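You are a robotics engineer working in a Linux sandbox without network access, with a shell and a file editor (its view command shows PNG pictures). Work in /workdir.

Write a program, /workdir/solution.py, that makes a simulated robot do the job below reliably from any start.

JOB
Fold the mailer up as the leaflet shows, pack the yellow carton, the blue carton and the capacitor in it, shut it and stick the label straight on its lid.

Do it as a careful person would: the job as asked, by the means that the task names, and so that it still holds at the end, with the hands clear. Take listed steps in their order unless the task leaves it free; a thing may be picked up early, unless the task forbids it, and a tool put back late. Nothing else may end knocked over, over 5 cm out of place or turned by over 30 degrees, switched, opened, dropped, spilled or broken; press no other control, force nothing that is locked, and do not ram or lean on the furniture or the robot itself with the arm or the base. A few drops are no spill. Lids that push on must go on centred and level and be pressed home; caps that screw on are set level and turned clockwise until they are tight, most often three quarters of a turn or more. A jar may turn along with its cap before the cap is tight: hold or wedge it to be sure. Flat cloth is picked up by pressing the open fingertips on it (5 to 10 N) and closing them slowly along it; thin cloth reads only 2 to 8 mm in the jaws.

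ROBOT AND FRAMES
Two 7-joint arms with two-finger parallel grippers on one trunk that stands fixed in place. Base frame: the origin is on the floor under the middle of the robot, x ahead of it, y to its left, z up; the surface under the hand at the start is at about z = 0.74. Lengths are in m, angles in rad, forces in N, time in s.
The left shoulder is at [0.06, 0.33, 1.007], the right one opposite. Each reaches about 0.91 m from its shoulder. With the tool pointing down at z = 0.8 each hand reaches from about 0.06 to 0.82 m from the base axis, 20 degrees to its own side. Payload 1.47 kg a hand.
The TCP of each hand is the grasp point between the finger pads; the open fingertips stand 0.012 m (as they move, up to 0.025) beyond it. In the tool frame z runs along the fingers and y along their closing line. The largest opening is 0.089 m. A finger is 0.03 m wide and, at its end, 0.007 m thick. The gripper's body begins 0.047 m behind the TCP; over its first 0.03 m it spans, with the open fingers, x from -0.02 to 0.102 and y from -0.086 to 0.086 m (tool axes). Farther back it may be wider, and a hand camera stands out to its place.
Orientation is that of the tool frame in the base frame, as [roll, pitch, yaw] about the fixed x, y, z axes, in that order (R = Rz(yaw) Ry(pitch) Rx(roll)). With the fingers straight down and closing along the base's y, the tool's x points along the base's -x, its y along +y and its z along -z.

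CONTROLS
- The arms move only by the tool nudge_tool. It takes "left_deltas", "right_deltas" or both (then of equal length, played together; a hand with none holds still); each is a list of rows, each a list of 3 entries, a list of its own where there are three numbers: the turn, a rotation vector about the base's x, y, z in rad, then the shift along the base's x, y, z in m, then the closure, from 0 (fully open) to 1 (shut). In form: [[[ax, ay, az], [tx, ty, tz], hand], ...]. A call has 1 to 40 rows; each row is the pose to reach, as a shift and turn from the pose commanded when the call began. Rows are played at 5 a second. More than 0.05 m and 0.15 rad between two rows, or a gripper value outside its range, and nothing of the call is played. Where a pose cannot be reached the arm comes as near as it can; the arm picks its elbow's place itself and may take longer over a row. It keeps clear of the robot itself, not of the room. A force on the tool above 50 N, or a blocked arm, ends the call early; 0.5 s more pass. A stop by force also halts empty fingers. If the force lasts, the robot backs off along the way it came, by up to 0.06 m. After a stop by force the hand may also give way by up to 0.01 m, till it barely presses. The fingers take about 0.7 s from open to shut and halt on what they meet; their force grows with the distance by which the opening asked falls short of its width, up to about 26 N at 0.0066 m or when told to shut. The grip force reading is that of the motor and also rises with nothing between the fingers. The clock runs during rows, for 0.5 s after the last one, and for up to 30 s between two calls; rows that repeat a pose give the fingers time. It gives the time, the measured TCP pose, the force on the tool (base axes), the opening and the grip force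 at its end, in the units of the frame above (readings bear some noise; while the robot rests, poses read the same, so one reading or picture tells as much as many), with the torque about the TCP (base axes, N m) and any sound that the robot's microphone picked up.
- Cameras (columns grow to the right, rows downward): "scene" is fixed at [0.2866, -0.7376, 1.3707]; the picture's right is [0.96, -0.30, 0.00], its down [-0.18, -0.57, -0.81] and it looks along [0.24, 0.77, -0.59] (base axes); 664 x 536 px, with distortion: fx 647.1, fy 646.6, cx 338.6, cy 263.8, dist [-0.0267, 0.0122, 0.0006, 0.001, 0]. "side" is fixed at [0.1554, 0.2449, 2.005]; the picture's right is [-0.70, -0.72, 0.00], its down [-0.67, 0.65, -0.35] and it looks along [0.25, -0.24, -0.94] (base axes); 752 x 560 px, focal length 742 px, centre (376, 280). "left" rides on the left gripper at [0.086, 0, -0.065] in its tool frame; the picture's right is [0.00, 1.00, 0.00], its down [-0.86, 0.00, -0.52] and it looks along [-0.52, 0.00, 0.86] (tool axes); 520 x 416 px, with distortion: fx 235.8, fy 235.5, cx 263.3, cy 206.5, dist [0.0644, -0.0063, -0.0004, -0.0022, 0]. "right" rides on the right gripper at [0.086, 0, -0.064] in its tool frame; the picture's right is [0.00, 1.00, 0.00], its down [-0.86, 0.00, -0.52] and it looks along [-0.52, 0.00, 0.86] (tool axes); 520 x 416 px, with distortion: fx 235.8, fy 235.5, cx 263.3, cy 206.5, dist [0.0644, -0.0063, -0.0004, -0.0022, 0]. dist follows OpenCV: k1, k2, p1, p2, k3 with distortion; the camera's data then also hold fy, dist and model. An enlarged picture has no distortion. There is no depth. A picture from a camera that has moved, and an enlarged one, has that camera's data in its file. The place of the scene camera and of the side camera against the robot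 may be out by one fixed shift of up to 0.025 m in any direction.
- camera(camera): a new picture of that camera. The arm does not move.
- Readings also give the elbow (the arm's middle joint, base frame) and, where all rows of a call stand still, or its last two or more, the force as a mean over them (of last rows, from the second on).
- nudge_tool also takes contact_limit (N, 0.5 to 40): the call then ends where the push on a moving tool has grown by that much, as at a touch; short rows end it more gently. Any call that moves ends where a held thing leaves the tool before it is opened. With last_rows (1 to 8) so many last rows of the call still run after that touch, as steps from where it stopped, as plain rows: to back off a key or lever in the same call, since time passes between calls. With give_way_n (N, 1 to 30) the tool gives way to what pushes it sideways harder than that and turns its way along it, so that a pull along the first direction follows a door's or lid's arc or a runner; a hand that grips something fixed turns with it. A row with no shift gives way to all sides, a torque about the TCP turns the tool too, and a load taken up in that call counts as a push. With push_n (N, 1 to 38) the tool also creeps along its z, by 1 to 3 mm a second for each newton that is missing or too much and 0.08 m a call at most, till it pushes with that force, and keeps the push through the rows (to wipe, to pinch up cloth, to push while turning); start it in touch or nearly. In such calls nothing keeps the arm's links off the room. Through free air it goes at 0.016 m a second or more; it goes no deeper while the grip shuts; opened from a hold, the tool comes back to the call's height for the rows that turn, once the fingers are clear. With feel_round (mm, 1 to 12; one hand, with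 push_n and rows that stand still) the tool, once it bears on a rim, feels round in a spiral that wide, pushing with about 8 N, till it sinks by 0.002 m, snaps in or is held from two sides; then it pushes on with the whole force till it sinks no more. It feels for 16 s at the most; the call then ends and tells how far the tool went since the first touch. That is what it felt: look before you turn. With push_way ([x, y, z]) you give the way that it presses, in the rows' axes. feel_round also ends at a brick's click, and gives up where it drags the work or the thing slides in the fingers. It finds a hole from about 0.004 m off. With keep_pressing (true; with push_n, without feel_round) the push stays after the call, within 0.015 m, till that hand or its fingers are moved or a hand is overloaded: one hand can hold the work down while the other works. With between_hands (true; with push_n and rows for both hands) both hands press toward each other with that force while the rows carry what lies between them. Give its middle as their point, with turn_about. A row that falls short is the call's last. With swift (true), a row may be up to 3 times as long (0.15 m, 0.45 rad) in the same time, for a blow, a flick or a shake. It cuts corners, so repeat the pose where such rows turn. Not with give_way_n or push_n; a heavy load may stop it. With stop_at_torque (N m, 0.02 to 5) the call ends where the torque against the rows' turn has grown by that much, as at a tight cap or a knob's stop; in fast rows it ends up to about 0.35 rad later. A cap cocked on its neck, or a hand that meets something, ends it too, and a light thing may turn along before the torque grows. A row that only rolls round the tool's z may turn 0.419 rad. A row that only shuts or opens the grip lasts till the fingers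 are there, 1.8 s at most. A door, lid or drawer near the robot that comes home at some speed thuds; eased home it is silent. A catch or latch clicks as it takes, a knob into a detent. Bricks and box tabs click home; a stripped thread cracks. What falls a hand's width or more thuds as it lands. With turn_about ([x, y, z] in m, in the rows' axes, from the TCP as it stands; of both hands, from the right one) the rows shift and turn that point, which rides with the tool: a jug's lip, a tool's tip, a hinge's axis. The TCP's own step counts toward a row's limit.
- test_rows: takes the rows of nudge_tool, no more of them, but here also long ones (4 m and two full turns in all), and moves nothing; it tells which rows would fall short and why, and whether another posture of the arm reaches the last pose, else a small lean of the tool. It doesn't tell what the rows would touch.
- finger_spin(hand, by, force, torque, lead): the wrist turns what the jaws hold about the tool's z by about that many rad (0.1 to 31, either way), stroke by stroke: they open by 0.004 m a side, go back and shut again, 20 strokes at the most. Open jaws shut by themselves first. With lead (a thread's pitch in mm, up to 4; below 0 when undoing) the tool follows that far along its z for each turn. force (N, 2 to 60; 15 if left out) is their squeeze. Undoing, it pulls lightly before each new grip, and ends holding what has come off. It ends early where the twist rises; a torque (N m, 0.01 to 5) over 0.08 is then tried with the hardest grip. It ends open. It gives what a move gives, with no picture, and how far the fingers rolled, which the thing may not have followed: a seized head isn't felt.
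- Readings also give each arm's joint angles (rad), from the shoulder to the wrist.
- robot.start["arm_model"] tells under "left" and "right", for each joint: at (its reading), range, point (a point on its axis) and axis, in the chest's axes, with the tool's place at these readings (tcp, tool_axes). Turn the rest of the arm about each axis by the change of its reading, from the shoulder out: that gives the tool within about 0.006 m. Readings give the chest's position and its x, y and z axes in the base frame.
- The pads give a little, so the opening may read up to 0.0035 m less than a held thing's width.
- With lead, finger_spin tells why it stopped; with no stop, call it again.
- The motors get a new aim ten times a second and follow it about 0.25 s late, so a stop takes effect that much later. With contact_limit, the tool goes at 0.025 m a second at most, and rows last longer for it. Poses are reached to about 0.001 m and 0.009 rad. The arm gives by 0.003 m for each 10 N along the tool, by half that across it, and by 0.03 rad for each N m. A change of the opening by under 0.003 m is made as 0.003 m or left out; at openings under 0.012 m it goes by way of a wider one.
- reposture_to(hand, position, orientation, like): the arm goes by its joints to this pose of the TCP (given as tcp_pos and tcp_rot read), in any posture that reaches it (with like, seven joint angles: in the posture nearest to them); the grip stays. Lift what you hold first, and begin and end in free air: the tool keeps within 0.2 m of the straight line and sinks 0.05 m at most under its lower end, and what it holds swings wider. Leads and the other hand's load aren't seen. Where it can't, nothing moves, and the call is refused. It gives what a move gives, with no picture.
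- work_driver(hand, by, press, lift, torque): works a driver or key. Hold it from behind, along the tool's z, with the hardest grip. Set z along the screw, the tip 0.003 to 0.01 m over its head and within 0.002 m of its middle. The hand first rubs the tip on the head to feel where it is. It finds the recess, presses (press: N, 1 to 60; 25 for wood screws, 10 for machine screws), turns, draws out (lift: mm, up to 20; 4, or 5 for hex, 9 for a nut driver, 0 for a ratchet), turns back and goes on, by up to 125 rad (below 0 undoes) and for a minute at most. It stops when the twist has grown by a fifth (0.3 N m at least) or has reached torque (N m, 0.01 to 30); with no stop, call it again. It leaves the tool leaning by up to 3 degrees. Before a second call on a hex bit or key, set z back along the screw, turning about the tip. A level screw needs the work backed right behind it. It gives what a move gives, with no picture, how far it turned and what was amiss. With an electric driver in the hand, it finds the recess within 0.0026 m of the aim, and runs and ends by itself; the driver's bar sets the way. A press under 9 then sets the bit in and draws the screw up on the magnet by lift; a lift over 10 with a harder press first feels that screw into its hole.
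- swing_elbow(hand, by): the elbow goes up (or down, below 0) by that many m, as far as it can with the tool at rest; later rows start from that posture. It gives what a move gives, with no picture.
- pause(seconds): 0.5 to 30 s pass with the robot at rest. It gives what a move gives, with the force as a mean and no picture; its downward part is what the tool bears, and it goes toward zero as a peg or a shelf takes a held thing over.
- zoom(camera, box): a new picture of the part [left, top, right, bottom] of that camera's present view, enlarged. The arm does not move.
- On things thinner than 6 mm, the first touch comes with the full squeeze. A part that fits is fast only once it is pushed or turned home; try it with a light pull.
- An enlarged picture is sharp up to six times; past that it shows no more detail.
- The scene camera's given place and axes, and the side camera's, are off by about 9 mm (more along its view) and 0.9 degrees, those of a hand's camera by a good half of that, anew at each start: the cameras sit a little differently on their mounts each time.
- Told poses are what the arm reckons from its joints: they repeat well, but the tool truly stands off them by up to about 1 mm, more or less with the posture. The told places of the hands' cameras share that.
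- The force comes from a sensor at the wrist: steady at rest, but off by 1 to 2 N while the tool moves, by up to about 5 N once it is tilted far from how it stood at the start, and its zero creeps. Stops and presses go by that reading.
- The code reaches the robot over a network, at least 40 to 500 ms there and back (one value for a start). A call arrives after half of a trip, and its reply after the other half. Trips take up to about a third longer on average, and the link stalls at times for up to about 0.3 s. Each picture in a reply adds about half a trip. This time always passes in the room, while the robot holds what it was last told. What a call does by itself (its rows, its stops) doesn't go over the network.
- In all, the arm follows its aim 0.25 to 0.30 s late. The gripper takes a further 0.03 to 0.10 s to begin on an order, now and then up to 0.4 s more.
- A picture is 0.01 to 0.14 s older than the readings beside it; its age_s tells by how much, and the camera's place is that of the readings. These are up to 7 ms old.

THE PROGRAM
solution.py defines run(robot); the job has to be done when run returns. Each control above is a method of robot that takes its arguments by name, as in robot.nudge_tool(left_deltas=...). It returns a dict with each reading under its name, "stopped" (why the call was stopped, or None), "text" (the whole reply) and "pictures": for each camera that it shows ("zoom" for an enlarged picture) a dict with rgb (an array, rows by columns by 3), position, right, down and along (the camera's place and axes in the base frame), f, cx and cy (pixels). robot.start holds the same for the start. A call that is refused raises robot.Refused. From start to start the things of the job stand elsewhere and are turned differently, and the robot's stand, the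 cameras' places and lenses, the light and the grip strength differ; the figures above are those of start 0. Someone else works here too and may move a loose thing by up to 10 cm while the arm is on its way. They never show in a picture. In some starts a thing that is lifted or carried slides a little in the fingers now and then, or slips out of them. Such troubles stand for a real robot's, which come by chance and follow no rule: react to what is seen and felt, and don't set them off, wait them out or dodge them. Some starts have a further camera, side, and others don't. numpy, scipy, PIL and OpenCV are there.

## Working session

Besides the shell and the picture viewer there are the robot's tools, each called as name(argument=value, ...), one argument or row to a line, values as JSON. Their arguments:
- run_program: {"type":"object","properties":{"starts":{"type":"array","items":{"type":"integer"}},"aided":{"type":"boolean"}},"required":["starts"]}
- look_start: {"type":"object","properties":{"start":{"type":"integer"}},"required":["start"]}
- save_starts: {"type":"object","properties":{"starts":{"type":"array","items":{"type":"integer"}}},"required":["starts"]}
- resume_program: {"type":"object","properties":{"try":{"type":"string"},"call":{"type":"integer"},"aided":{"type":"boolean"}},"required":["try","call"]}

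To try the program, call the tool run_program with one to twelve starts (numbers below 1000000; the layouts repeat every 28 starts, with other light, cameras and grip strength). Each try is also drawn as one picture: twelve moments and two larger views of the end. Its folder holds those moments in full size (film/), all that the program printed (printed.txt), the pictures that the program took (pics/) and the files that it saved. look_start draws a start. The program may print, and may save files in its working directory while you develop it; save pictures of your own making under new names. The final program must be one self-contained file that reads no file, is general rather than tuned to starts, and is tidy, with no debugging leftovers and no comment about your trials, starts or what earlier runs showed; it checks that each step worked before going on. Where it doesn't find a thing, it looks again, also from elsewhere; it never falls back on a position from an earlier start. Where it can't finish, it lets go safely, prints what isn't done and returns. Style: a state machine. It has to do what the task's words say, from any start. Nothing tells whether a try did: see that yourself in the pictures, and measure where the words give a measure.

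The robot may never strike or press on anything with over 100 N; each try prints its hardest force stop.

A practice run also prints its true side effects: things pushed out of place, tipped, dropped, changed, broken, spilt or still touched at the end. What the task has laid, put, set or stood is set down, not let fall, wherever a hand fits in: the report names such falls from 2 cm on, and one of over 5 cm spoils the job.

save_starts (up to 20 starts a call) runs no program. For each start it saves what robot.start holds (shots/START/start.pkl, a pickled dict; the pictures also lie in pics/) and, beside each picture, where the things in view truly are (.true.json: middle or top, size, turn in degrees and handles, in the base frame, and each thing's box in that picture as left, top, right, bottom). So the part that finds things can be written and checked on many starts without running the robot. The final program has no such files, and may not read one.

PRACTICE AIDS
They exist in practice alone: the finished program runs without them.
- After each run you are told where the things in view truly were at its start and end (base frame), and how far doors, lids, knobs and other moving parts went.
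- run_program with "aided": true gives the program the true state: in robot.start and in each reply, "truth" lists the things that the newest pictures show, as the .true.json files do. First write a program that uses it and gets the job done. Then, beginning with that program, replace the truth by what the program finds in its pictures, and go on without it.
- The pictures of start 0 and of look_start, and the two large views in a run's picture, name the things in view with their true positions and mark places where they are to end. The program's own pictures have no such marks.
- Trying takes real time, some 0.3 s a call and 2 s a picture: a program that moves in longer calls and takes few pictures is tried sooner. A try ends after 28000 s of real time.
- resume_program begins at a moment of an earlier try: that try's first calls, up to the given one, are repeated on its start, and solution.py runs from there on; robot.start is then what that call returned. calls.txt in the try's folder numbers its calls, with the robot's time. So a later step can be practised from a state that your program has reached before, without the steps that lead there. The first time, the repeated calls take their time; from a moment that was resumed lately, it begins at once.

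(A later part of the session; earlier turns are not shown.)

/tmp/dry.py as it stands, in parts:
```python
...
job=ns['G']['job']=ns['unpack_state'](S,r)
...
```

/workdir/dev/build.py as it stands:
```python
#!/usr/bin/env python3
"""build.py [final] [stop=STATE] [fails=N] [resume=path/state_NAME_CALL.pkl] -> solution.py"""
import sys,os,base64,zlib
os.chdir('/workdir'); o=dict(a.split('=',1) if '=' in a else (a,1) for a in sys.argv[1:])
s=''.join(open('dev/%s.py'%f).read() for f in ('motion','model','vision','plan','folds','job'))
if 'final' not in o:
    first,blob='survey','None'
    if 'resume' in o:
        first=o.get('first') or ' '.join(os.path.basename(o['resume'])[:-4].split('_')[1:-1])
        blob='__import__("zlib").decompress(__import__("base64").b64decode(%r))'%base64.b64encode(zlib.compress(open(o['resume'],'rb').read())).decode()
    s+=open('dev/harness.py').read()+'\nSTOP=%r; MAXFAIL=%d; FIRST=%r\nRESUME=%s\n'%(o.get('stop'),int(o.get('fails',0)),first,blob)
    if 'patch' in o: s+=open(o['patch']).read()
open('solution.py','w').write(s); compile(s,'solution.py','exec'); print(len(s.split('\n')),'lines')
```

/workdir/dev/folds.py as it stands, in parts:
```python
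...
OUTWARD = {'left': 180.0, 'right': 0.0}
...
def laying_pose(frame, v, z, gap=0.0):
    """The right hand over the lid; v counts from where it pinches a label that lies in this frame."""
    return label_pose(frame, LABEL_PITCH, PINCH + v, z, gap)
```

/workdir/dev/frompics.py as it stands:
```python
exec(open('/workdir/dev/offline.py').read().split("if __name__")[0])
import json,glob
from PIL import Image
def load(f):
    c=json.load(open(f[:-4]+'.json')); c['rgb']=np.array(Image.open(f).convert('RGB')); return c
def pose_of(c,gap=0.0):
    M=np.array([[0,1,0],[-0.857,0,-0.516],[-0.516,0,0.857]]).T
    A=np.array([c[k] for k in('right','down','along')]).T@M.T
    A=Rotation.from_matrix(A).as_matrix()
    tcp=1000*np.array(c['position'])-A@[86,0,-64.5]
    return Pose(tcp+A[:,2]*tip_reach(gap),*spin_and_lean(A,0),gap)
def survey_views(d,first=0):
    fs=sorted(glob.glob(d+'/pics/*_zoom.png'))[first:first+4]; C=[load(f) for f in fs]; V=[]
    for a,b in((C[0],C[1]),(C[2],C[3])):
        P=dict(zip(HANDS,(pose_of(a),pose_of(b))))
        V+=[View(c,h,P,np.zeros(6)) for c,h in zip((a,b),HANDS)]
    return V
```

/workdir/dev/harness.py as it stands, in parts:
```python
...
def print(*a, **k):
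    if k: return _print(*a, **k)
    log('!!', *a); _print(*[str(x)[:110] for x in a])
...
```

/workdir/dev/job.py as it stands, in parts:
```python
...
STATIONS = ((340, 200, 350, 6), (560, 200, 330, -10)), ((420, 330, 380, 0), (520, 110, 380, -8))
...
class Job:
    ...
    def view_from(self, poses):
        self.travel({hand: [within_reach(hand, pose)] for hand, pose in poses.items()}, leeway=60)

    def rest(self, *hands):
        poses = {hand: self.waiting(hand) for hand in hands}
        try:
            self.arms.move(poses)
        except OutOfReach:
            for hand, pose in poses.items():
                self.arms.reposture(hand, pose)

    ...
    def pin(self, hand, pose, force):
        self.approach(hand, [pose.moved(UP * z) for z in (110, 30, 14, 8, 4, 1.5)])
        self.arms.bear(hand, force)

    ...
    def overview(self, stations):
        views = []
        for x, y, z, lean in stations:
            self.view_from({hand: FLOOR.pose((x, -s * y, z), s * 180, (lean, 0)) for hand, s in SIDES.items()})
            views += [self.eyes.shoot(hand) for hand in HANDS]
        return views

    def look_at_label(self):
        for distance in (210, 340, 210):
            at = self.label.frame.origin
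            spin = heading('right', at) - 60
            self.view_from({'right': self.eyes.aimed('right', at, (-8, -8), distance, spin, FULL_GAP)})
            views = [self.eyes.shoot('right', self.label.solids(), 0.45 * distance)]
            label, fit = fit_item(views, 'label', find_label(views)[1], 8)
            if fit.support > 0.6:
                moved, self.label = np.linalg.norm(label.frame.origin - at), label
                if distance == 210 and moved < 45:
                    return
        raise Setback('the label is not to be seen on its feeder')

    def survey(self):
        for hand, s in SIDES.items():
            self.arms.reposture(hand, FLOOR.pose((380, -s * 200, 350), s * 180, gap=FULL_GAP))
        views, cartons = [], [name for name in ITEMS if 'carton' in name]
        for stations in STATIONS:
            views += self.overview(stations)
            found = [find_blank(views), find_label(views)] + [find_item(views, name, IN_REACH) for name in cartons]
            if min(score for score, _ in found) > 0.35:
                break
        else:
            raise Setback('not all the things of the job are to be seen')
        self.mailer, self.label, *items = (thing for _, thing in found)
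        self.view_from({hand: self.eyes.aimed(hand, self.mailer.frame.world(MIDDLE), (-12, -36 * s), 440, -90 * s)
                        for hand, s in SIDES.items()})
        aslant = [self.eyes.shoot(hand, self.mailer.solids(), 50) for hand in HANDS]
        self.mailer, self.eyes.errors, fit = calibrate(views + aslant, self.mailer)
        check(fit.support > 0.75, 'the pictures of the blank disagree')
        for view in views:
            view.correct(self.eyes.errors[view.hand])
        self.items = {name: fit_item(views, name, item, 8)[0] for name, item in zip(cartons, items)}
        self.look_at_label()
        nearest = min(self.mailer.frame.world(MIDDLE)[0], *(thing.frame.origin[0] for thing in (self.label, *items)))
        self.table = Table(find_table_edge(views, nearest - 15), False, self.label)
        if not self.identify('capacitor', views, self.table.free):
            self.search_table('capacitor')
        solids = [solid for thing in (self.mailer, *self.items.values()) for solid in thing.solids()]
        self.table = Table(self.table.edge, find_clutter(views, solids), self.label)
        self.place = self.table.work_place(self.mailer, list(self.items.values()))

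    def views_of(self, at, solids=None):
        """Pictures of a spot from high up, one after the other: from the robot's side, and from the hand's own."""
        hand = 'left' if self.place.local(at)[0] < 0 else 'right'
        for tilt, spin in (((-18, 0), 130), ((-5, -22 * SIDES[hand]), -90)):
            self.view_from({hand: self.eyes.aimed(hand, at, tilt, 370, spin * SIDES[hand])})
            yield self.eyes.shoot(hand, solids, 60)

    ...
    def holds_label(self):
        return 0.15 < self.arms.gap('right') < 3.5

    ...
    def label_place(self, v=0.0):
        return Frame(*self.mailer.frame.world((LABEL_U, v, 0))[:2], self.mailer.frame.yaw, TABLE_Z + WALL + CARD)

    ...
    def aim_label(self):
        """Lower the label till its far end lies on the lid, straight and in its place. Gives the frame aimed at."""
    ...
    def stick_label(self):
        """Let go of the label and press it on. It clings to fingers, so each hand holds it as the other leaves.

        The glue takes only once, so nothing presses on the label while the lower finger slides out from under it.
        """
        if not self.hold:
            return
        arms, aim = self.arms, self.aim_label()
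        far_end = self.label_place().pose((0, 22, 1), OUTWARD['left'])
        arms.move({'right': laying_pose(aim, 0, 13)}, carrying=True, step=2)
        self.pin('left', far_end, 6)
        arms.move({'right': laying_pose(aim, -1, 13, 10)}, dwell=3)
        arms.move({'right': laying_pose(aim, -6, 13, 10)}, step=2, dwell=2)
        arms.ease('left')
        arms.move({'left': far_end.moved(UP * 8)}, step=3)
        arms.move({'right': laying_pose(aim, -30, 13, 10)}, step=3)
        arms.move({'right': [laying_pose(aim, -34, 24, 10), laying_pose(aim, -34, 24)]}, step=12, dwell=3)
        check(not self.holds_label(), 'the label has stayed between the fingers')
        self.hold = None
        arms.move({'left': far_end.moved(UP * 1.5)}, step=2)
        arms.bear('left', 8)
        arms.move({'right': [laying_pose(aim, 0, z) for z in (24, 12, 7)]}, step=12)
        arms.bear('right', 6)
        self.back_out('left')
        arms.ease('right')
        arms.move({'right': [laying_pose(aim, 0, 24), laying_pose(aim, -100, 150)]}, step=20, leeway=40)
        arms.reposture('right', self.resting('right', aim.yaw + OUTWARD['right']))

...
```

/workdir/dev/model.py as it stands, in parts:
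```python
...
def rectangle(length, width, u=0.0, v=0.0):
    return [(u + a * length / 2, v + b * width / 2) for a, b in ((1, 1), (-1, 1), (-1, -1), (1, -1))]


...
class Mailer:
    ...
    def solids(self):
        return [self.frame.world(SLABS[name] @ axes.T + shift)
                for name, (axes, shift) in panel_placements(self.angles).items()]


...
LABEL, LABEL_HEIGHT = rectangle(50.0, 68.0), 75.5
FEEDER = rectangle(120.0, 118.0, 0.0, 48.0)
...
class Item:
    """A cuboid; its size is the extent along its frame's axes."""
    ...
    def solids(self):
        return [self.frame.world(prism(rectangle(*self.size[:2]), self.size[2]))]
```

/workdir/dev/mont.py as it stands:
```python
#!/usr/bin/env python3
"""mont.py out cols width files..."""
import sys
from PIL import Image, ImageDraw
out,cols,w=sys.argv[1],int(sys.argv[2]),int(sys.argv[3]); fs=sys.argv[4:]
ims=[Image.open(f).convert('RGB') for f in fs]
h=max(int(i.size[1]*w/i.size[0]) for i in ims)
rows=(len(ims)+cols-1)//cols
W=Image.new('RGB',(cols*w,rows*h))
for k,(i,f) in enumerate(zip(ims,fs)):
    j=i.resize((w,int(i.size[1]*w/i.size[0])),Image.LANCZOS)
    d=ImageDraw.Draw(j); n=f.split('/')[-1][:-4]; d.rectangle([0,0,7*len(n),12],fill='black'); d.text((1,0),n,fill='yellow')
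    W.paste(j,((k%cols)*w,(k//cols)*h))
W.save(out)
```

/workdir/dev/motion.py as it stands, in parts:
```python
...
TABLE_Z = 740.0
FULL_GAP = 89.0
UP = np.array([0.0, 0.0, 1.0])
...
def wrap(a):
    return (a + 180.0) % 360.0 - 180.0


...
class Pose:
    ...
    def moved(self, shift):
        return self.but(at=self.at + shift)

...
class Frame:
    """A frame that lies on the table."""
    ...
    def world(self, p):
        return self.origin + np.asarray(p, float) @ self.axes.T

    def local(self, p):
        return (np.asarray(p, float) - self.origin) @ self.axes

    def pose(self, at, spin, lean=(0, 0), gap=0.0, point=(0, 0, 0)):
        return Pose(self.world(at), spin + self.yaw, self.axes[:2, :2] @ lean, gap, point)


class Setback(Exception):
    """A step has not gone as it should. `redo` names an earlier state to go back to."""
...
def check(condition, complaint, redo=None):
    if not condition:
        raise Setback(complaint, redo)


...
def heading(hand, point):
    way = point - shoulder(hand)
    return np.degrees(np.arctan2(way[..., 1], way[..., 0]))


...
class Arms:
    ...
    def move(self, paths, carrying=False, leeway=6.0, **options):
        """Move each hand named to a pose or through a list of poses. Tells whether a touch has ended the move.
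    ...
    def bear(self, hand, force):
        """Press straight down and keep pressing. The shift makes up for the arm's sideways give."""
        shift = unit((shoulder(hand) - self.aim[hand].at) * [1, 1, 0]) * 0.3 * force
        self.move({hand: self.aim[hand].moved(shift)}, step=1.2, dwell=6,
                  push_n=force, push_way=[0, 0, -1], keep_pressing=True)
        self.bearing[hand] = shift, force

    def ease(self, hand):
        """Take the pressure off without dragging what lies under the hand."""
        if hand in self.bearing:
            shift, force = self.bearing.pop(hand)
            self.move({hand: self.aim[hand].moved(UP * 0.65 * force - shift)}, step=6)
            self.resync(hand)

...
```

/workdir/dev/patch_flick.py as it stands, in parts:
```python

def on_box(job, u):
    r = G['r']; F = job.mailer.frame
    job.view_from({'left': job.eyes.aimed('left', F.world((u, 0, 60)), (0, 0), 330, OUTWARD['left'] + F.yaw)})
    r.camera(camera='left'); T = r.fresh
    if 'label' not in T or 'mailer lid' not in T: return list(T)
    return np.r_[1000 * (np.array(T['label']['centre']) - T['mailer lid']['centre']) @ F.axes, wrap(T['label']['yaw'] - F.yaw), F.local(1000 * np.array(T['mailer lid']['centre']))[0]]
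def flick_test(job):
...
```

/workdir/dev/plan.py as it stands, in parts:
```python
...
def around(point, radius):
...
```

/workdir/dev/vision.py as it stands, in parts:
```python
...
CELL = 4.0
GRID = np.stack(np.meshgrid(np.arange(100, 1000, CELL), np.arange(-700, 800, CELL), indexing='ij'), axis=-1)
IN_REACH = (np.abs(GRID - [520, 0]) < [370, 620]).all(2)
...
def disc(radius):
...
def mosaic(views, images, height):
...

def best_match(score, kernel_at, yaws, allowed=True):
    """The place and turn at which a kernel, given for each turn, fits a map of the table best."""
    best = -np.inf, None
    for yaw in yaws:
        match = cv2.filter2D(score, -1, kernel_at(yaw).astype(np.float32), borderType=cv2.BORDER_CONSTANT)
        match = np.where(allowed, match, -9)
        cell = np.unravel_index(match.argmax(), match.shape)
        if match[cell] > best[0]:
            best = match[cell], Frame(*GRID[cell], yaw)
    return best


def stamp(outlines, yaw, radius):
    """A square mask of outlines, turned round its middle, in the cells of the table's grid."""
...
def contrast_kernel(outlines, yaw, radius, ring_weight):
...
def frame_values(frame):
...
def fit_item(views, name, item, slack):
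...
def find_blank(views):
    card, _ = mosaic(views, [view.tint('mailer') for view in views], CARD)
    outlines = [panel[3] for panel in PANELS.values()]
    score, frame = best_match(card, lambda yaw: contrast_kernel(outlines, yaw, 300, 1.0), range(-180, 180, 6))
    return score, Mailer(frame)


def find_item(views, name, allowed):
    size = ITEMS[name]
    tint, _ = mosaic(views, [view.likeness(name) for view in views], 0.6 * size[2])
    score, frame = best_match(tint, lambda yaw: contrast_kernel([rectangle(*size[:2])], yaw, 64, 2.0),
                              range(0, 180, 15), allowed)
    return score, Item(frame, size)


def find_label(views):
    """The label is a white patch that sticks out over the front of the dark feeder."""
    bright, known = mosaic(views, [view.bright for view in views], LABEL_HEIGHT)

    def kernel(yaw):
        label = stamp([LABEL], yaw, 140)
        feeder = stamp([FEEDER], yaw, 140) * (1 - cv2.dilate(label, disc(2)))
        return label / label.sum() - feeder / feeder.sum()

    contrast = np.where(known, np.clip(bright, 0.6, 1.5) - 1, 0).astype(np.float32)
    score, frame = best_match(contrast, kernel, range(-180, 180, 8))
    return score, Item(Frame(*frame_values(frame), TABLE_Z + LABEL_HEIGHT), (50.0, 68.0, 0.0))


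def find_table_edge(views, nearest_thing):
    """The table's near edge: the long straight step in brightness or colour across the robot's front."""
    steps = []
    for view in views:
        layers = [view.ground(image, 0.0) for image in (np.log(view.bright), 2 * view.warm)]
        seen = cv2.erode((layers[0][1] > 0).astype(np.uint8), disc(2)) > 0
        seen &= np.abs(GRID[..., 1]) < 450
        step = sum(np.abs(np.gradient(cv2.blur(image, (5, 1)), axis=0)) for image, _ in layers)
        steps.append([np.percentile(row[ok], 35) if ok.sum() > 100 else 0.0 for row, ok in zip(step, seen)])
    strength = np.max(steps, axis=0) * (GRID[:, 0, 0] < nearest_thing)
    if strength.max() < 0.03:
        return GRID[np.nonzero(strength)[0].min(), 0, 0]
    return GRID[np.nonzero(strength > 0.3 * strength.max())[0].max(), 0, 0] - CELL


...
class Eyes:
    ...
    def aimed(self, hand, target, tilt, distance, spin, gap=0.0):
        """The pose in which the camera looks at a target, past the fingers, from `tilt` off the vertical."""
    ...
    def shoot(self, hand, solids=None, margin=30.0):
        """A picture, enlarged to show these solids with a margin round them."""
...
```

View /workdir/v/false.png

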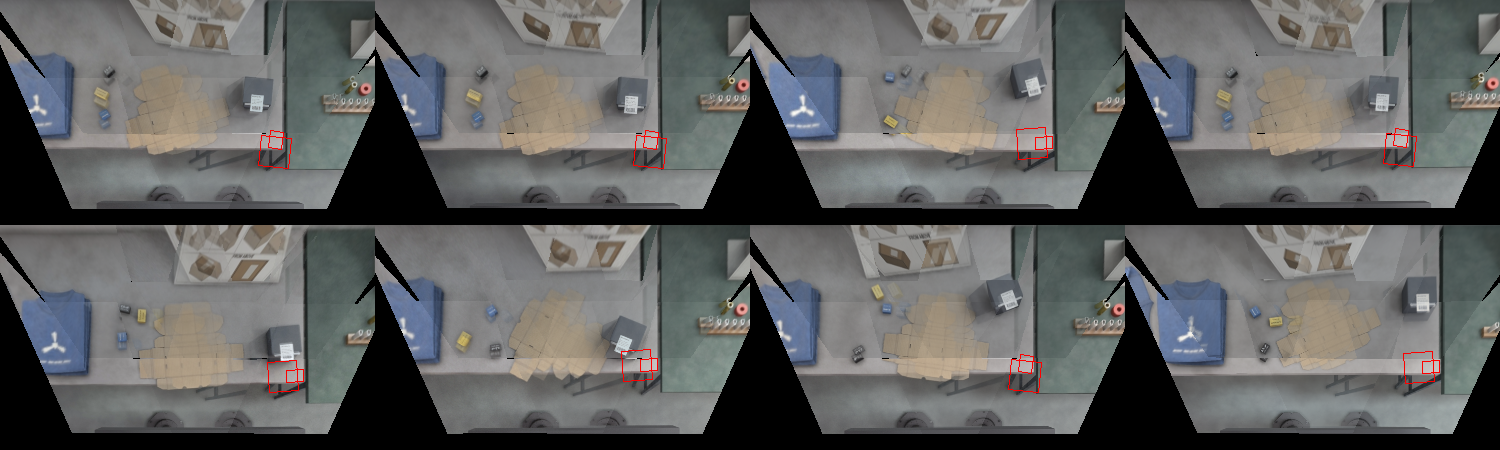

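```bash
cd /workdir && cp -r dev dev_bak_113 && python3 - <<'E'
import re
p='/workdir/dev/vision.py'; s=open(p).read()
s=s.replace('''def best_match(score, kernel_at, yaws, allowed=True):
    """The place and turn at which a kernel, given for each turn, fits a map of the table best."""
    best = -np.inf, None
    for yaw in yaws:
        match = cv2.filter2D(score, -1, kernel_at(yaw).astype(np.float32), borderType=cv2.BORDER_CONSTANT)
        match = np.where(allowed, match, -9)
''','''def best_match(score, kernels_at, yaws, allowed=True):
    """The place and turn at which all the kernels, given for each turn, fit a map of the table best."""
    best = -np.inf, None
    for yaw in yaws:
        fits = [cv2.filter2D(score, -1, np.float32(k), borderType=cv2.BORDER_CONSTANT) for k in kernels_at(yaw)]
        match = np.where(allowed, (np.min(fits, axis=0) + fits[0]) / 2, -9)
''')
s=s.replace("lambda yaw: contrast_kernel(outlines, yaw, 300, 1.0)","lambda yaw: [contrast_kernel(outlines, yaw, 300, 1.0)]")
s=s.replace("lambda yaw: contrast_kernel([rectangle(*size[:2])], yaw, 64, 2.0)","lambda yaw: [contrast_kernel([rectangle(*size[:2])], yaw, 64, 2.0)]")
a=s.index('def find_label(views)'); b=s.index('def find_table_edge')
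s=s[:a]+'''def find_label(views, allowed=IN_REACH):
    """The label is a patch, whiter than what lies to any side of it, that sticks out over the dark feeder's front."""
    bright, known = mosaic(views, [view.bright for view in views], LABEL_HEIGHT)
    surroundings = FEEDER, rectangle(20, 68, -43, 0), rectangle(20, 68, 43, 0), rectangle(50, 20, 0, -52)

    def kernels(yaw):
        label = stamp([LABEL], yaw, 140)
        parts = [stamp([outline], yaw, 140) * (1 - cv2.dilate(label, disc(2))) for outline in surroundings]
        return [label / label.sum() - part / part.sum() for part in parts]

    contrast = np.where(known, np.clip(bright, 0.6, 1.5) - 1, 0).astype(np.float32)
    score, frame = best_match(contrast, kernels, range(-180, 180, 8), allowed)
    return score, Item(Frame(*frame_values(frame), TABLE_Z + LABEL_HEIGHT), (50.0, 68.0, 0.0))


'''+s[b:]
open(p,'w').write(s)
E
grep -n "def rectangle" -A3 dev/model.py
cat > /tmp/tk2.py <<'E'
exec(open('/workdir/dev/frompics.py').read())
from multiprocessing import Pool
cv2.setNumThreads(1)
R=pickle.load(open('/tmp/mos.pkl','rb'))
sur=FEEDER, rectangle(20, 68, -43, 0), rectangle(20, 68, 43, 0), rectangle(50, 20, 0, -52)
def kernels(yaw):
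    label = stamp([LABEL], yaw, 140)
    parts = [stamp([o], yaw, 140) * (1 - cv2.dilate(label, disc(2))) for o in sur]
    return [np.float32(label / label.sum() - part / part.sum()) for part in parts]
Y=np.arange(-180,180,8); KS=[kernels(y) for y in Y]
def work(r):
    n,(p,yaw),((b,k),(w,_),(g,_))=r
    c=np.where(k,np.clip(b,0.6,1.5)-1,0).astype(np.float32)
    F=np.array([[cv2.filter2D(c,-1,kk,borderType=cv2.BORDER_CONSTANT) for kk in ks] for ks in KS])
    near=around(np.r_[p,0],50); out=[]
    for M in (F[:,0],F.min(1),(F.min(1)+F[:,0])/2,(F[:,1:].min(1)+F[:,0])/2):
        t=np.where(near,M,-9); i=np.unravel_index(t.argmax(),t.shape)
        out.append((t.max(),np.where(~near&IN_REACH,M,-9).max(),np.linalg.norm(GRID[i[1:]]-p),abs(wrap(Y[i[0]]-yaw))))
    return out
with Pool(2) as P: A=np.array(P.map(work,R))
N=np.array([r[0] for r in R])
for k in range(4):
    m=A[:,k,0]-A[:,k,1]; o=np.argsort(m)[:6]
    print(k,'true min/med',A[:,k,0].min().round(2),np.median(A[:,k,0]).round(2),'false max/med',A[:,k,1].max().round(2),np.median(A[:,k,1]).round(2),'worst',[(int(N[i]),round(float(m[i]),2)) for i in o],'err',A[:,k,2:].max(0).round(0),(A[:,k,3]>20).sum())
E
time python3 /tmp/tk2.py
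```

```text
42:def rectangle(length, width, u=0.0, v=0.0):
43-    return [(u + a * length / 2, v + b * width / 2) for a, b in ((1, 1), (-1, 1), (-1, -1), (1, -1))]
44-
45-
0 true min/med 0.5 0.63 false max/med 0.63 0.48 worst [(182, -0.04), (14, -0.02), (179, -0.02), (197, -0.01), (116, -0.01), (15, -0.0)] err [ 17. 168.] 31
1 true min/med 0.38 0.53 false max/med 0.43 0.24 worst [(91, 0.08), (44, 0.14), (182, 0.15), (106, 0.16), (187, 0.16), (50, 0.17)] err [ 15. 180.] 44
2 true min/med 0.43 0.56 false max/med 0.47 0.3 worst [(182, 0.06), (91, 0.07), (197, 0.09), (187, 0.1), (70, 0.11), (14, 0.12)] err [ 22. 180.] 29
3 true min/med 0.43 0.56 false max/med 0.47 0.3 worst [(182, 0.06), (91, 0.07), (197, 0.09), (187, 0.1), (70, 0.11), (14, 0.12)] err [ 22. 180.] 31
real	1m4.360s
user	1m57.449s
sys	0m6.807s
```

```bash
cd /workdir && python3 - <<'E'
p='/workdir/dev/vision.py'; s=open(p).read()
s=s.replace("(np.min(fits, axis=0) + fits[0]) / 2","np.min(fits, axis=0)")
s=s.replace('''    contrast = np.where(known, np.clip(bright, 0.6, 1.5) - 1, 0).astype(np.float32)
    score, frame = best_match(contrast, kernels, range(-180, 180, 8), allowed)
''','''    contrast = 1.25 * np.where(known, np.clip(bright, 0.6, 1.5) - 1, 0).astype(np.float32)
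    score, frame = best_match(contrast, kernels, range(-180, 180, 12), allowed)
    _, frame = best_match(contrast, lambda yaw: kernels(yaw)[:1], range(-180, 180, 8), around(frame.origin, 20))
''')
s=s.replace("def find_label(views, allowed=IN_REACH):","def find_label(views, allowed):")
open(p,'w').write(s)

p='/workdir/dev/job.py'; s=open(p).read()
a=s.index('    def look_at_label(self):'); b=s.index('    def survey(self):')
s=s[:a]+'''    def sees_label(self):
        """Measure the label on its feeder from close by. Tells whether it is there."""
        for distance in (210, 340, 210):
            at = self.label.frame.origin
            spin = heading('right', at) - 60
            self.view_from({'right': self.eyes.aimed('right', at, (-8, -8), distance, spin, FULL_GAP)})
            views = [self.eyes.shoot('right', self.label.solids(), 0.45 * distance)]
            label, fit = fit_item(views, 'label', find_label(views, IN_REACH)[1], 8)
            if fit.support > 0.6:
                moved, self.label = np.linalg.norm(label.frame.origin - at), label
                if distance == 210 and moved < 45:
                    return True
        return False

    def search_label(self, views):
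        """Look straight at the best matches that the views hold, until one proves to be the label."""
        allowed = IN_REACH
        for _ in range(4):
            match = self.label = find_label(views, allowed)[1]
            if self.sees_label():
                return
            allowed = allowed & ~around(match.frame.origin, 70)
        raise Setback('the label is not to be seen on its feeder')

'''+s[b:]
s=s.replace('''            found = [find_blank(views), find_label(views)] + [find_item(views, name, IN_REACH) for name in cartons]
''','''            found = [find_label(views, IN_REACH), find_blank(views)]
            found += [find_item(views, name, IN_REACH) for name in cartons]
''')
s=s.replace("self.mailer, self.label, *items = (thing for _, thing in found)","self.mailer, *items = (thing for _, thing in found[1:])")
s=s.replace('''        self.look_at_label()
        nearest =''','''        self.search_label(views)
        nearest =''')
s=s.replace('''        self.look_at_label()
        self.rest('right')
''','''        if not self.sees_label():
            self.search_label([view for stations in STATIONS for view in self.overview(stations)])
        self.rest('right')
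''')
assert 'look_at_label' not in s
open(p,'w').write(s)
E
cat > /tmp/tk3.py <<'E'
exec(open('/workdir/dev/frompics.py').read())
from multiprocessing import Pool
cv2.setNumThreads(1)
def close(f):
    D=pickle.load(open(f,'rb'))
    if D['name']!='label' or 'label' not in D['T']: return None
    V=views_of(D['views']); t=D['T']['label']; s,m=find_label(V,IN_REACH); l,fit=fit_item(V,'label',m,8)
    return int(f.split('_start')[1].split('/')[0]),s,fit.support,np.linalg.norm(l.frame.origin[:2]-1000*np.array(t['centre'][:2])),abs(wrap(l.frame.yaw-t['yaw']))
fs=sorted(sum((glob.glob('/workdir/runs/%s*/d*_item.pkl'%p) for p in('081','086','112')),[]))
with Pool(2) as P: A=np.array([r for r in P.map(close,fs) if r])
print(len(A),'min',A.min(0).round(2),'med',np.median(A,0).round(2),'max',A.max(0).round(2))
V=survey_views('/workdir/runs/113_start197'); t=time.process_time(); s,l=find_label(V,IN_REACH); print(s,frame_values(l.frame),time.process_time()-t)
E
time python3 /tmp/tk3.py; cat /tmp/dry.py | head -60
```

```text
73 min [8.5e+01 2.2e-01 5.7e-01 1.0e-01 1.0e-02] med [133.     0.5    1.     1.08   0.26] max [191.     0.68   1.    11.28 179.85]
0.5721158 [np.float64(696.0), np.float64(-240.0), -12.0] 0.861102973
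import pickle,sys,os,numpy as np
from scipy.spatial.transform import Rotation as R
os.chdir('/tmp'); src=open('/workdir/solution.py').read(); ns={}; exec(src,ns)
S=pickle.load(open('/workdir/runs/086_start137/state_stick_399.pkl','rb'))
class Fake:
    class Refused(Exception): pass
    def __init__(s): s.r=dict(S['reply']); s.start=s.r; s.r['stopped']=None; s.r['text']=''; s.label=True
    def nudge_tool(s,**k):
        for h in ('left','right'):
            d=k.get(h+'_deltas')
            if d:
                prev=np.zeros(6)
                for row in d:
                    cur=np.r_[row[0],row[1]]; lim=3 if k.get('swift') else 1
                    assert np.linalg.norm((cur-prev)[3:])<=0.05*lim+1e-9,(h,cur-prev); prev=cur
                a,t,g=d[-1]
                s.r=dict(s.r); s.r[h+'_tcp_pos']=list(np.array(s.r[h+'_tcp_pos'])+t)
                s.r[h+'_tcp_rot']=list((R.from_rotvec(a)*R.from_euler('xyz',s.r[h+'_tcp_rot'])).as_euler('xyz'))
                if h=='right' and g<1: s.label=False
                s.r[h+'_finger_gap']=max(0.089*(1-g),0.0004 if h=='right' and s.label else 0)
        return s.r
    def test_rows(s,**k): return dict(text='every')
    def reposture_to(s,**k): raise s.Refused()
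    def camera(s,**k): return s.r
r=ns['G']['r']=ns['Proxy'](Fake()); ns['G']['t0']=0
job=ns['G']['job']=ns['unpack_state'](S,r)
class F: support=1.0; values=np.array([0.5,1,0.2,30])
ns['fit_laid_label']=lambda *a:F; ns['Eyes'].shoot=lambda *a:None; ns['Job'].look=lambda *a,**k:{'lid':90}
for st in ('stick','smooth','inspect'): job.enter(st)
real	0m36.738s
user	1m4.307s
sys	0m0.399s
```

```bash
cd /workdir && cat > /tmp/tk4.py <<'E'
exec(open('/workdir/dev/frompics.py').read())
from multiprocessing import Pool
cv2.setNumThreads(1)
sur=FEEDER, rectangle(20, 68, -43, 0), rectangle(20, 68, 43, 0), rectangle(50, 20, 0, -52)
def kernels(yaw):
    label = stamp([LABEL], yaw, 140)
    parts = [stamp([o], yaw, 140) * (1 - cv2.dilate(label, disc(2))) for o in sur]
    return [np.float32(label / label.sum() - part / part.sum()) for part in parts]
def close(f):
    D=pickle.load(open(f,'rb'))
    if D['name']!='label' or 'label' not in D['T']: return None
    V=views_of(D['views']); t=D['T']['label']; p=1000*np.array(t['centre'][:2]); s,m=find_label(V,IN_REACH); l,fit=fit_item(V,'label',m,8)
    b,k=mosaic(V,[v.bright for v in V],LABEL_HEIGHT); F=Frame(*p,t['yaw']); c=lambda uv:tuple(np.round((F.world((*uv,0))[:2]-GRID[0,0])/CELL).astype(int))
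    g=lambda pts:np.mean([b[c(q)] for q in pts])
    fe=[(-40,30),(40,30),(-30,60),(30,60),(0,70)]; la=[(x,y) for x in(-15,0,15) for y in(-20,0,20)]
    e=np.linalg.norm(l.frame.origin[:2]-p),abs(wrap(l.frame.yaw-t['yaw']))
    if s<.38 or fit.support<.8 or max(e)>3: print(f[14:],'%.2f %.2f'%(s,fit.support),np.round(e,1),'match',np.round(F.local(m.frame.origin)[:2]),round(wrap(m.frame.yaw-t['yaw'])),'label/feeder/front %.2f %.2f %.2f'%(g(la),g(fe),g([(0,-52),(15,-52)])),'old',np.round(F.local(np.array([*D['frame'][:2],0]))[:2]),round(wrap(D['frame'][2]-t['yaw'])))
    return 1
fs=sorted(sum((glob.glob('/workdir/runs/%s*/d*_item.pkl'%p) for p in('081','086','112')),[]))
with Pool(2) as P: P.map(close,fs)
E
time python3 /tmp/tk4.py
```

```text
081_start100/d0015_item.pkl 0.37 1.00 [0.2 0.3] match [ 2. -1.] 7 label/feeder/front 1.30 0.68 0.99 old [ 2. -1.] 7
086_start116/d0015_item.pkl 0.22 0.57 [11.3 90.1] match [-10.  -7.] -89 label/feeder/front 0.82 0.00 0.40 old [195. -97.] -161
112_start182/d0015_item.pkl 0.46 0.93 [  1.9 179.9] match [2. 5.] 179 label/feeder/front 1.54 0.16 0.74 old [2. 5.] 179
real	0m35.182s
user	1m2.976s
sys	0m0.351s
```

```bash
cd /workdir && python3 - <<'E'
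p='/workdir/dev/job.py'; s=open(p).read()
old=s[s.index("        The glue takes only once, so nothing presses"):s.index("        arms.move({'right': [laying_pose(aim, 0, z) for z in (24, 12, 7)]}")]
new='''        The glue takes only once, so nothing presses on the label while the lower finger slides out from under it.
        Its end may catch on the fingertip again, so the finger waits just behind it until the label is held anew.
        """
        if not self.hold:
            return
        arms, aim, place = self.arms, self.aim_label(), self.label_place()
        far_end, behind = place.pose((0, 22, 1), OUTWARD['left']), aim.local(place.origin)[1] - 15
        arms.move({'right': laying_pose(aim, 0, 13)}, carrying=True, step=2)
        self.pin('left', far_end, 6)
        arms.move({'right': laying_pose(aim, -1, 13, 10)}, dwell=3)
        arms.move({'right': laying_pose(aim, -6, 13, 10)}, step=2, dwell=2)
        arms.ease('left')
        arms.move({'left': far_end.moved(UP * 8)}, step=3)
        arms.move({'right': [laying_pose(aim, behind, z, 10) for z in (13, 20)]}, step=3)
        arms.move({'left': far_end.moved(UP * 1.5)}, step=2)
        arms.bear('left', 8)
        arms.move({'right': [laying_pose(aim, behind - 20, 24, gap) for gap in (10, 0)]}, step=8, dwell=3)
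        check(not self.holds_label(), 'the label has stayed between the fingers')
        self.hold = None
'''
s=s.replace(old,new); open(p,'w').write(s)
E
python3 dev/build.py fails=30 patch=dev/patch_flick.py && python3 /tmp/dry.py && sed -E 's/ J\[[^]]*\]//g' /tmp/log.txt | grep -a -E "stick_label|bear|ease" | cut -c1-170; cat runs/113_start200/printed.txt; ls runs/113_start200/pics | grep png | tail -42 | tr '\n' ' '
```

```text
2303 lines
  . 404 t911 stick_label r [20,-19.9,75.5] [0.7,1.4,0.8] g0.4 | LAB [397.1,70.3,174] yaw-9 tilt 46 
  . 407 t911 bear l [19,20.3,64.7] [0.4,0.1,-0.1] g0.0 | 
  . 408 t911 stick_label l [19,20.3,64.7] [0.4,0.1,-0.1] g0.0 r [20,-19,80.2] [0.7,1.4,0.8] g10.0 | LAB [397.1,70.3,174] yaw-9 tilt 46 
  . 409 t911 stick_label l [19,20.3,64.7] [0.4,0.1,-0.1] g0.0 r [20,-24,80.2] [0.7,1.4,0.8] g10.0 | LAB [397.1,70.3,174] yaw-9 tilt 46 
  . 410 t911 ease l [20,21.8,68.6] [0.4,0.1,-0.1] g0.0 | 
  . 411 t911 stick_label l [20,22,71] [0.4,0.1,-0.1] g0.0 | LAB [397.1,70.3,174] yaw-9 tilt 46 
  . 412 t911 stick_label r [20,-35,87.2] [0.7,1.4,0.8] g10.0 | LAB [397.1,70.3,174] yaw-9 tilt 46 
  . 413 t911 stick_label l [20,22,64.5] [0.4,0.1,-0.1] g0.0 | LAB [397.1,70.3,174] yaw-9 tilt 46 
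  . 414 t911 bear l [18.7,20,64.5] [0.4,0.1,-0.1] g0.0 | 
  . 415 t911 stick_label l [18.7,20,64.5] [0.4,0.1,-0.1] g0.0 r [20,-56.9,86.5] [0.7,1.4,0.8] g0.0 | LAB [397.1,70.3,174] yaw-9 tilt 46 
  . 416 t911 stick_label l [18.7,20,64.5] [0.4,0.1,-0.1] g0.0 r [20,-19.9,69.5] [0.7,1.4,0.8] g0.0 | LAB [397.1,70.3,174] yaw-9 tilt 46 
  . 417 t911 bear l [18.7,20,64.5] [0.4,0.1,-0.1] g0.0 r [21.1,-21.3,69.5] [0.7,1.4,0.8] g0.0 | 
  . 418 t911 ease l [20,22,69.7] [0.4,0.1,-0.1] g0.0 r [21.1,-21.3,69.5] [0.7,1.4,0.8] g0.0 | 
  . 422 t911 ease r [20,-19.9,73.4] [0.7,1.4,0.8] g0.0 | 
  . 423 t911 stick_label r [20,-120,212] [0.7,1.4,0.8] g0.0 | LAB [397.1,70.3,174] yaw-9 tilt 46 
contents: the yellow carton does not lie well inside
shut: the lid does not stay shut
shut: the lid does not stay shut
shut: the lid does not stay shut
shut: the lid does not stay shut
The mailer is folded, packed, shut and labelled.
327_zoom.png 329_zoom.png 330_zoom.png 332_zoom.png 336_zoom.png 337_zoom.png 339_zoom.png 342_zoom.png 356_zoom.png 359_zoom.png 361_zoom.png 363_zoom.png 365_zoom.png 367_zoom.png 368_zoom.png 370_zoom.png 372_zoom.png 374_zoom.png 384_zoom.png 393_zoom.png 407_zoom.png 417_zoom.png 428_zoom.png 441_zoom.png 463_zoom.png 464_zoom.png 477_zoom.png 478_zoom.png 487_zoom.png 488_zoom.png 493_zoom.png 494_zoom.png 507_zoom.png 508_zoom.png 515_zoom.png 516_zoom.png 518_zoom.png 534_zoom.png 558_zoom.png 567_zoom.png 568_zoom.png 570_zoom.png 
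```

```bash
cd /workdir && P=runs/113_start200/pics; python3 dev/mont.py v/a200.png 4 440 $P/{359,365,372,374,441,463,464,477,478,487,493,507}_zoom.png; sed -n '375,462p' runs/113_start200/calls.txt | awk '{printf "%s:%s%.1f ", $1, substr($4,1,1)=="n"?"":substr($4,1,1), $2-t; t=$2}'; grep -n "def shutting_pose" -B1 -A8 dev/folds.py; grep -n "def vee_pose" -A14 dev/folds.py; grep -n "def check_contents" -B48 -A22 dev/job.py
```

```text
375:886.2 376:3.2 377:z0.1 378:3.2 379:r3.0 380:t0.2 381:3.3 382:1.2 383:4.5 384:p4.6 385:2.0 386:1.5 387:1.5 388:3.5 389:z0.2 390:t0.4 391:4.1 392:2.2 393:1.5 394:6.2 395:2.7 396:1.3 397:1.4 398:1.3 399:1.8 400:2.0 401:2.3 402:2.9 403:3.6 404:1.7 405:1.3 406:1.1 407:2.2 408:1.1 409:4.5 410:z0.2 411:z0.2 412:2.1 413:t0.2 414:3.9 415:2.3 416:2.4 417:3.0 418:1.7 419:1.3 420:1.2 421:2.1 422:1.1 423:2.3 424:z0.2 425:z0.3 426:2.0 427:t0.2 428:3.7 429:2.2 430:2.3 431:3.0 432:1.7 433:3.5 434:z0.2 435:z0.3 436:2.2 437:1.7 438:2.3 439:z0.2 440:z0.2 441:2.0 442:t0.2 443:3.9 444:2.2 445:2.3 446:3.0 447:1.7 448:1.4 449:1.1 450:2.1 451:1.1 452:2.3 453:z0.2 454:z0.3 455:1.9 456:t0.2 457:3.9 458:3.1 459:1.7 460:3.5 461:z0.2 462:z0.2 163-
164:def shutting_pose(box, lid, reach, gap=FULL_GAP):
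165-    """The left hand's far fingertip on the lid, `reach` from its crease."""
166-    at = box.folded({'lid': lid}).place('lid', (-38, 110.4 + reach, 0))
167-    return box.frame.pose(at - [0, gap / 2, 2], OUTWARD['left'], (0, 0), gap)
168-
169-
170-def label_pose(frame, pitch, v, z, gap):
171-    """The right hand's fingers one above the other, pointing along a label; v and z are the lower fingertip's."""
172-    return frame.pose((0, v + sin(pitch) * gap / 2, z + cos(pitch) * gap / 2), 180, (0, pitch - 90), gap)
153:def vee_pose(box, lid, tuck, reach, gap=None):
154-    """The left hand's near fingertip on the tuck flap, `reach` from its crease, and the far one on the lid."""
155-    box = box.folded({'lid': lid, 'tuck': tuck})
156-    near = box.place('tuck', (-38, 210.2 + reach, 0)) + [0, 7 * (lid + tuck < 91), 0]
157-    lean = max(0.0, lid + tuck / 2 - 90)
158-    across, normal = np.array([0, cos(lean), sin(lean)]), box.inward('lid')
159-    if gap is None:
160-        gap = min(FULL_GAP, (box.place('lid', (-38, 110.4, 0)) - near) @ normal / (across @ normal))
161-    return box.frame.pose(near + across * gap / 2 - 2 * UP, OUTWARD['left'], (0, -lean), gap)
162-
163-
164-def shutting_pose(box, lid, reach, gap=FULL_GAP):
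165-    """The left hand's far fingertip on the lid, `reach` from its crease."""
166-    at = box.folded({'lid': lid}).place('lid', (-38, 110.4 + reach, 0))
167-    return box.frame.pose(at - [0, gap / 2, 2], OUTWARD['left'], (0, 0), gap)
444-
445-    def shift_item(self, name, hand, goal):
446-        """Push an item toward a side wall, which also squares it. Any other way, draw it by its top."""
447-        frame, item = self.mailer.frame, self.items[name]
448-        corners = frame.local(item.solids()[0])
449-        (u, v, _), way = corners.mean(0), np.sign(goal)
450-        if abs(goal) > 23 and way * (goal - u) > -2 and np.abs(corners[:, 1]).max() < ROOM_INSIDE[1]:
451-            start, end = u - way * (np.ptp(corners[:, 0]) / 2 + 14), goal - way * (min(item.size[:2]) / 2 + 6.5)
452-            self.reach_in(hand, [(a, np.clip(v - 2, -20, 6), 14) for a in (start, end, end - 5 * way)])
453-        else:
454-            top, v, near = CARD + item.size[2] + 4, 0.0, np.clip(v, -20, 6) - v
455-            path = [(u, corners[:, 1].mean() + near, top)] * 6 + [(goal, near, top)]
456-            self.reach_in(hand, path, push_n=3, push_way=[0, 0, -1])
457-        self.items[name] = self.lying(name, *frame.world((goal, v, 0))[:2], item.frame.yaw)
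458-
459-    def look_inside(self, name, hand):
460-        """Measure an item that is believed to lie in the mailer. Gives its corners in the mailer's frame."""
461-        frame, item = self.mailer.frame, self.items[name]
462-        if self.arms.aim[hand].at[2] < TABLE_Z + 200:
463-            self.arms.move({hand: self.arms.aim[hand].moved(self.along(0, -15, 60))})
464-            self.rise(hand)
465-        tilt, spin = self.along(SIDES[hand] * 8, -5, 0)[:2], OUTWARD[hand] + frame.yaw
466-        self.view_from({hand: self.eyes.aimed(hand, frame.world((0, -8, 10)), tilt, 330, spin, FULL_GAP)})
467-        views = [self.eyes.shoot(hand, self.mailer.solids()[:1], 70)]
468-        self.items[name], fit = fit_item(views, name, item, 8)
469-        if fit.support < 0.3:
470-            self.search(name)
471-        return frame.local(self.items[name].solids()[0])
472-
473-    def pack(self, name, goal):
474-        """Set an item down between the side walls, where the hand fits in, and push it on to its place."""
475-        self.release()
476-        hand, half = 'left', min(ITEMS[name][:2]) / 2
477-        if self.near_mailer(name, 60):
478-            self.look_inside(name, hand)
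479-        if not self.near_mailer(name, 0):
480-            hand = self.put_in(name, np.clip(goal, -23, 23))
481-            if abs(goal) > 23:
482-                self.shift_item(name, hand, goal)
483-        for _ in range(4):
484-            corners = self.look_inside(name, hand)
485-            check(self.near_mailer(name, 0), f'the {name} is not in the mailer')
486-            leaves_room = abs(goal) < 23 or (np.sign(goal) * corners[:, 0]).min() > abs(goal) - half - 4
487-            if leaves_room and (np.abs(corners[:, :2]) < ROOM_INSIDE).all():
488-                return
489-            self.shift_item(name, hand, goal)
490-        raise Setback(f'the {name} lies in the way')
491-
492:    def check_contents(self):
493-        self.look()
494-        for state in ('yellow', 'blue', 'capacitor'):
495-            name = STATES[state][2]
496-            corners = self.look_inside(name, 'left')
497-            inside = (np.abs(corners[:, :2]) < np.add(ROOM_INSIDE, 2)).all()
498-            check(inside, f'the {name} does not lie well inside', redo=state)
499-
500-    def near_mailer(self, name, margin):
501-        u, v, _ = self.mailer.frame.local(self.items[name].frame.origin)
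502-        return abs(u) < HALF_U + margin and abs(v) < HALF_V + margin
503-
504-    # ------------------------------------------------------------ laying out
505-    def drag(self, stroke):
506-        """Press both hands on the blank and draw them along their paths. Gives the number of the last pose reached."""
507-        arms = self.arms
508-        self.travel({hand: [within_reach(hand, path[0].moved(UP * 150)), *(path[0].moved(UP * z) for z in (25, 12, 6))]
509-                     for hand, path in stroke.items()})
510-        arms.attempt({hand: [pose.moved(UP * 3) for pose in path[:1] * 6 + path] for hand, path in stroke.items()},
511-                     step=5, dwell=2, push_n=9, push_way=[0, 0, -1])
512-        last = np.argmin(sum(np.linalg.norm([pose.at - arms.aim[hand].at for pose in path], axis=1)
513-                             for hand, path in stroke.items()))
514-        arms.move({hand: [path[last].moved(UP * 14), path[last].moved(UP * 35)] for hand, path in stroke.items()})
```

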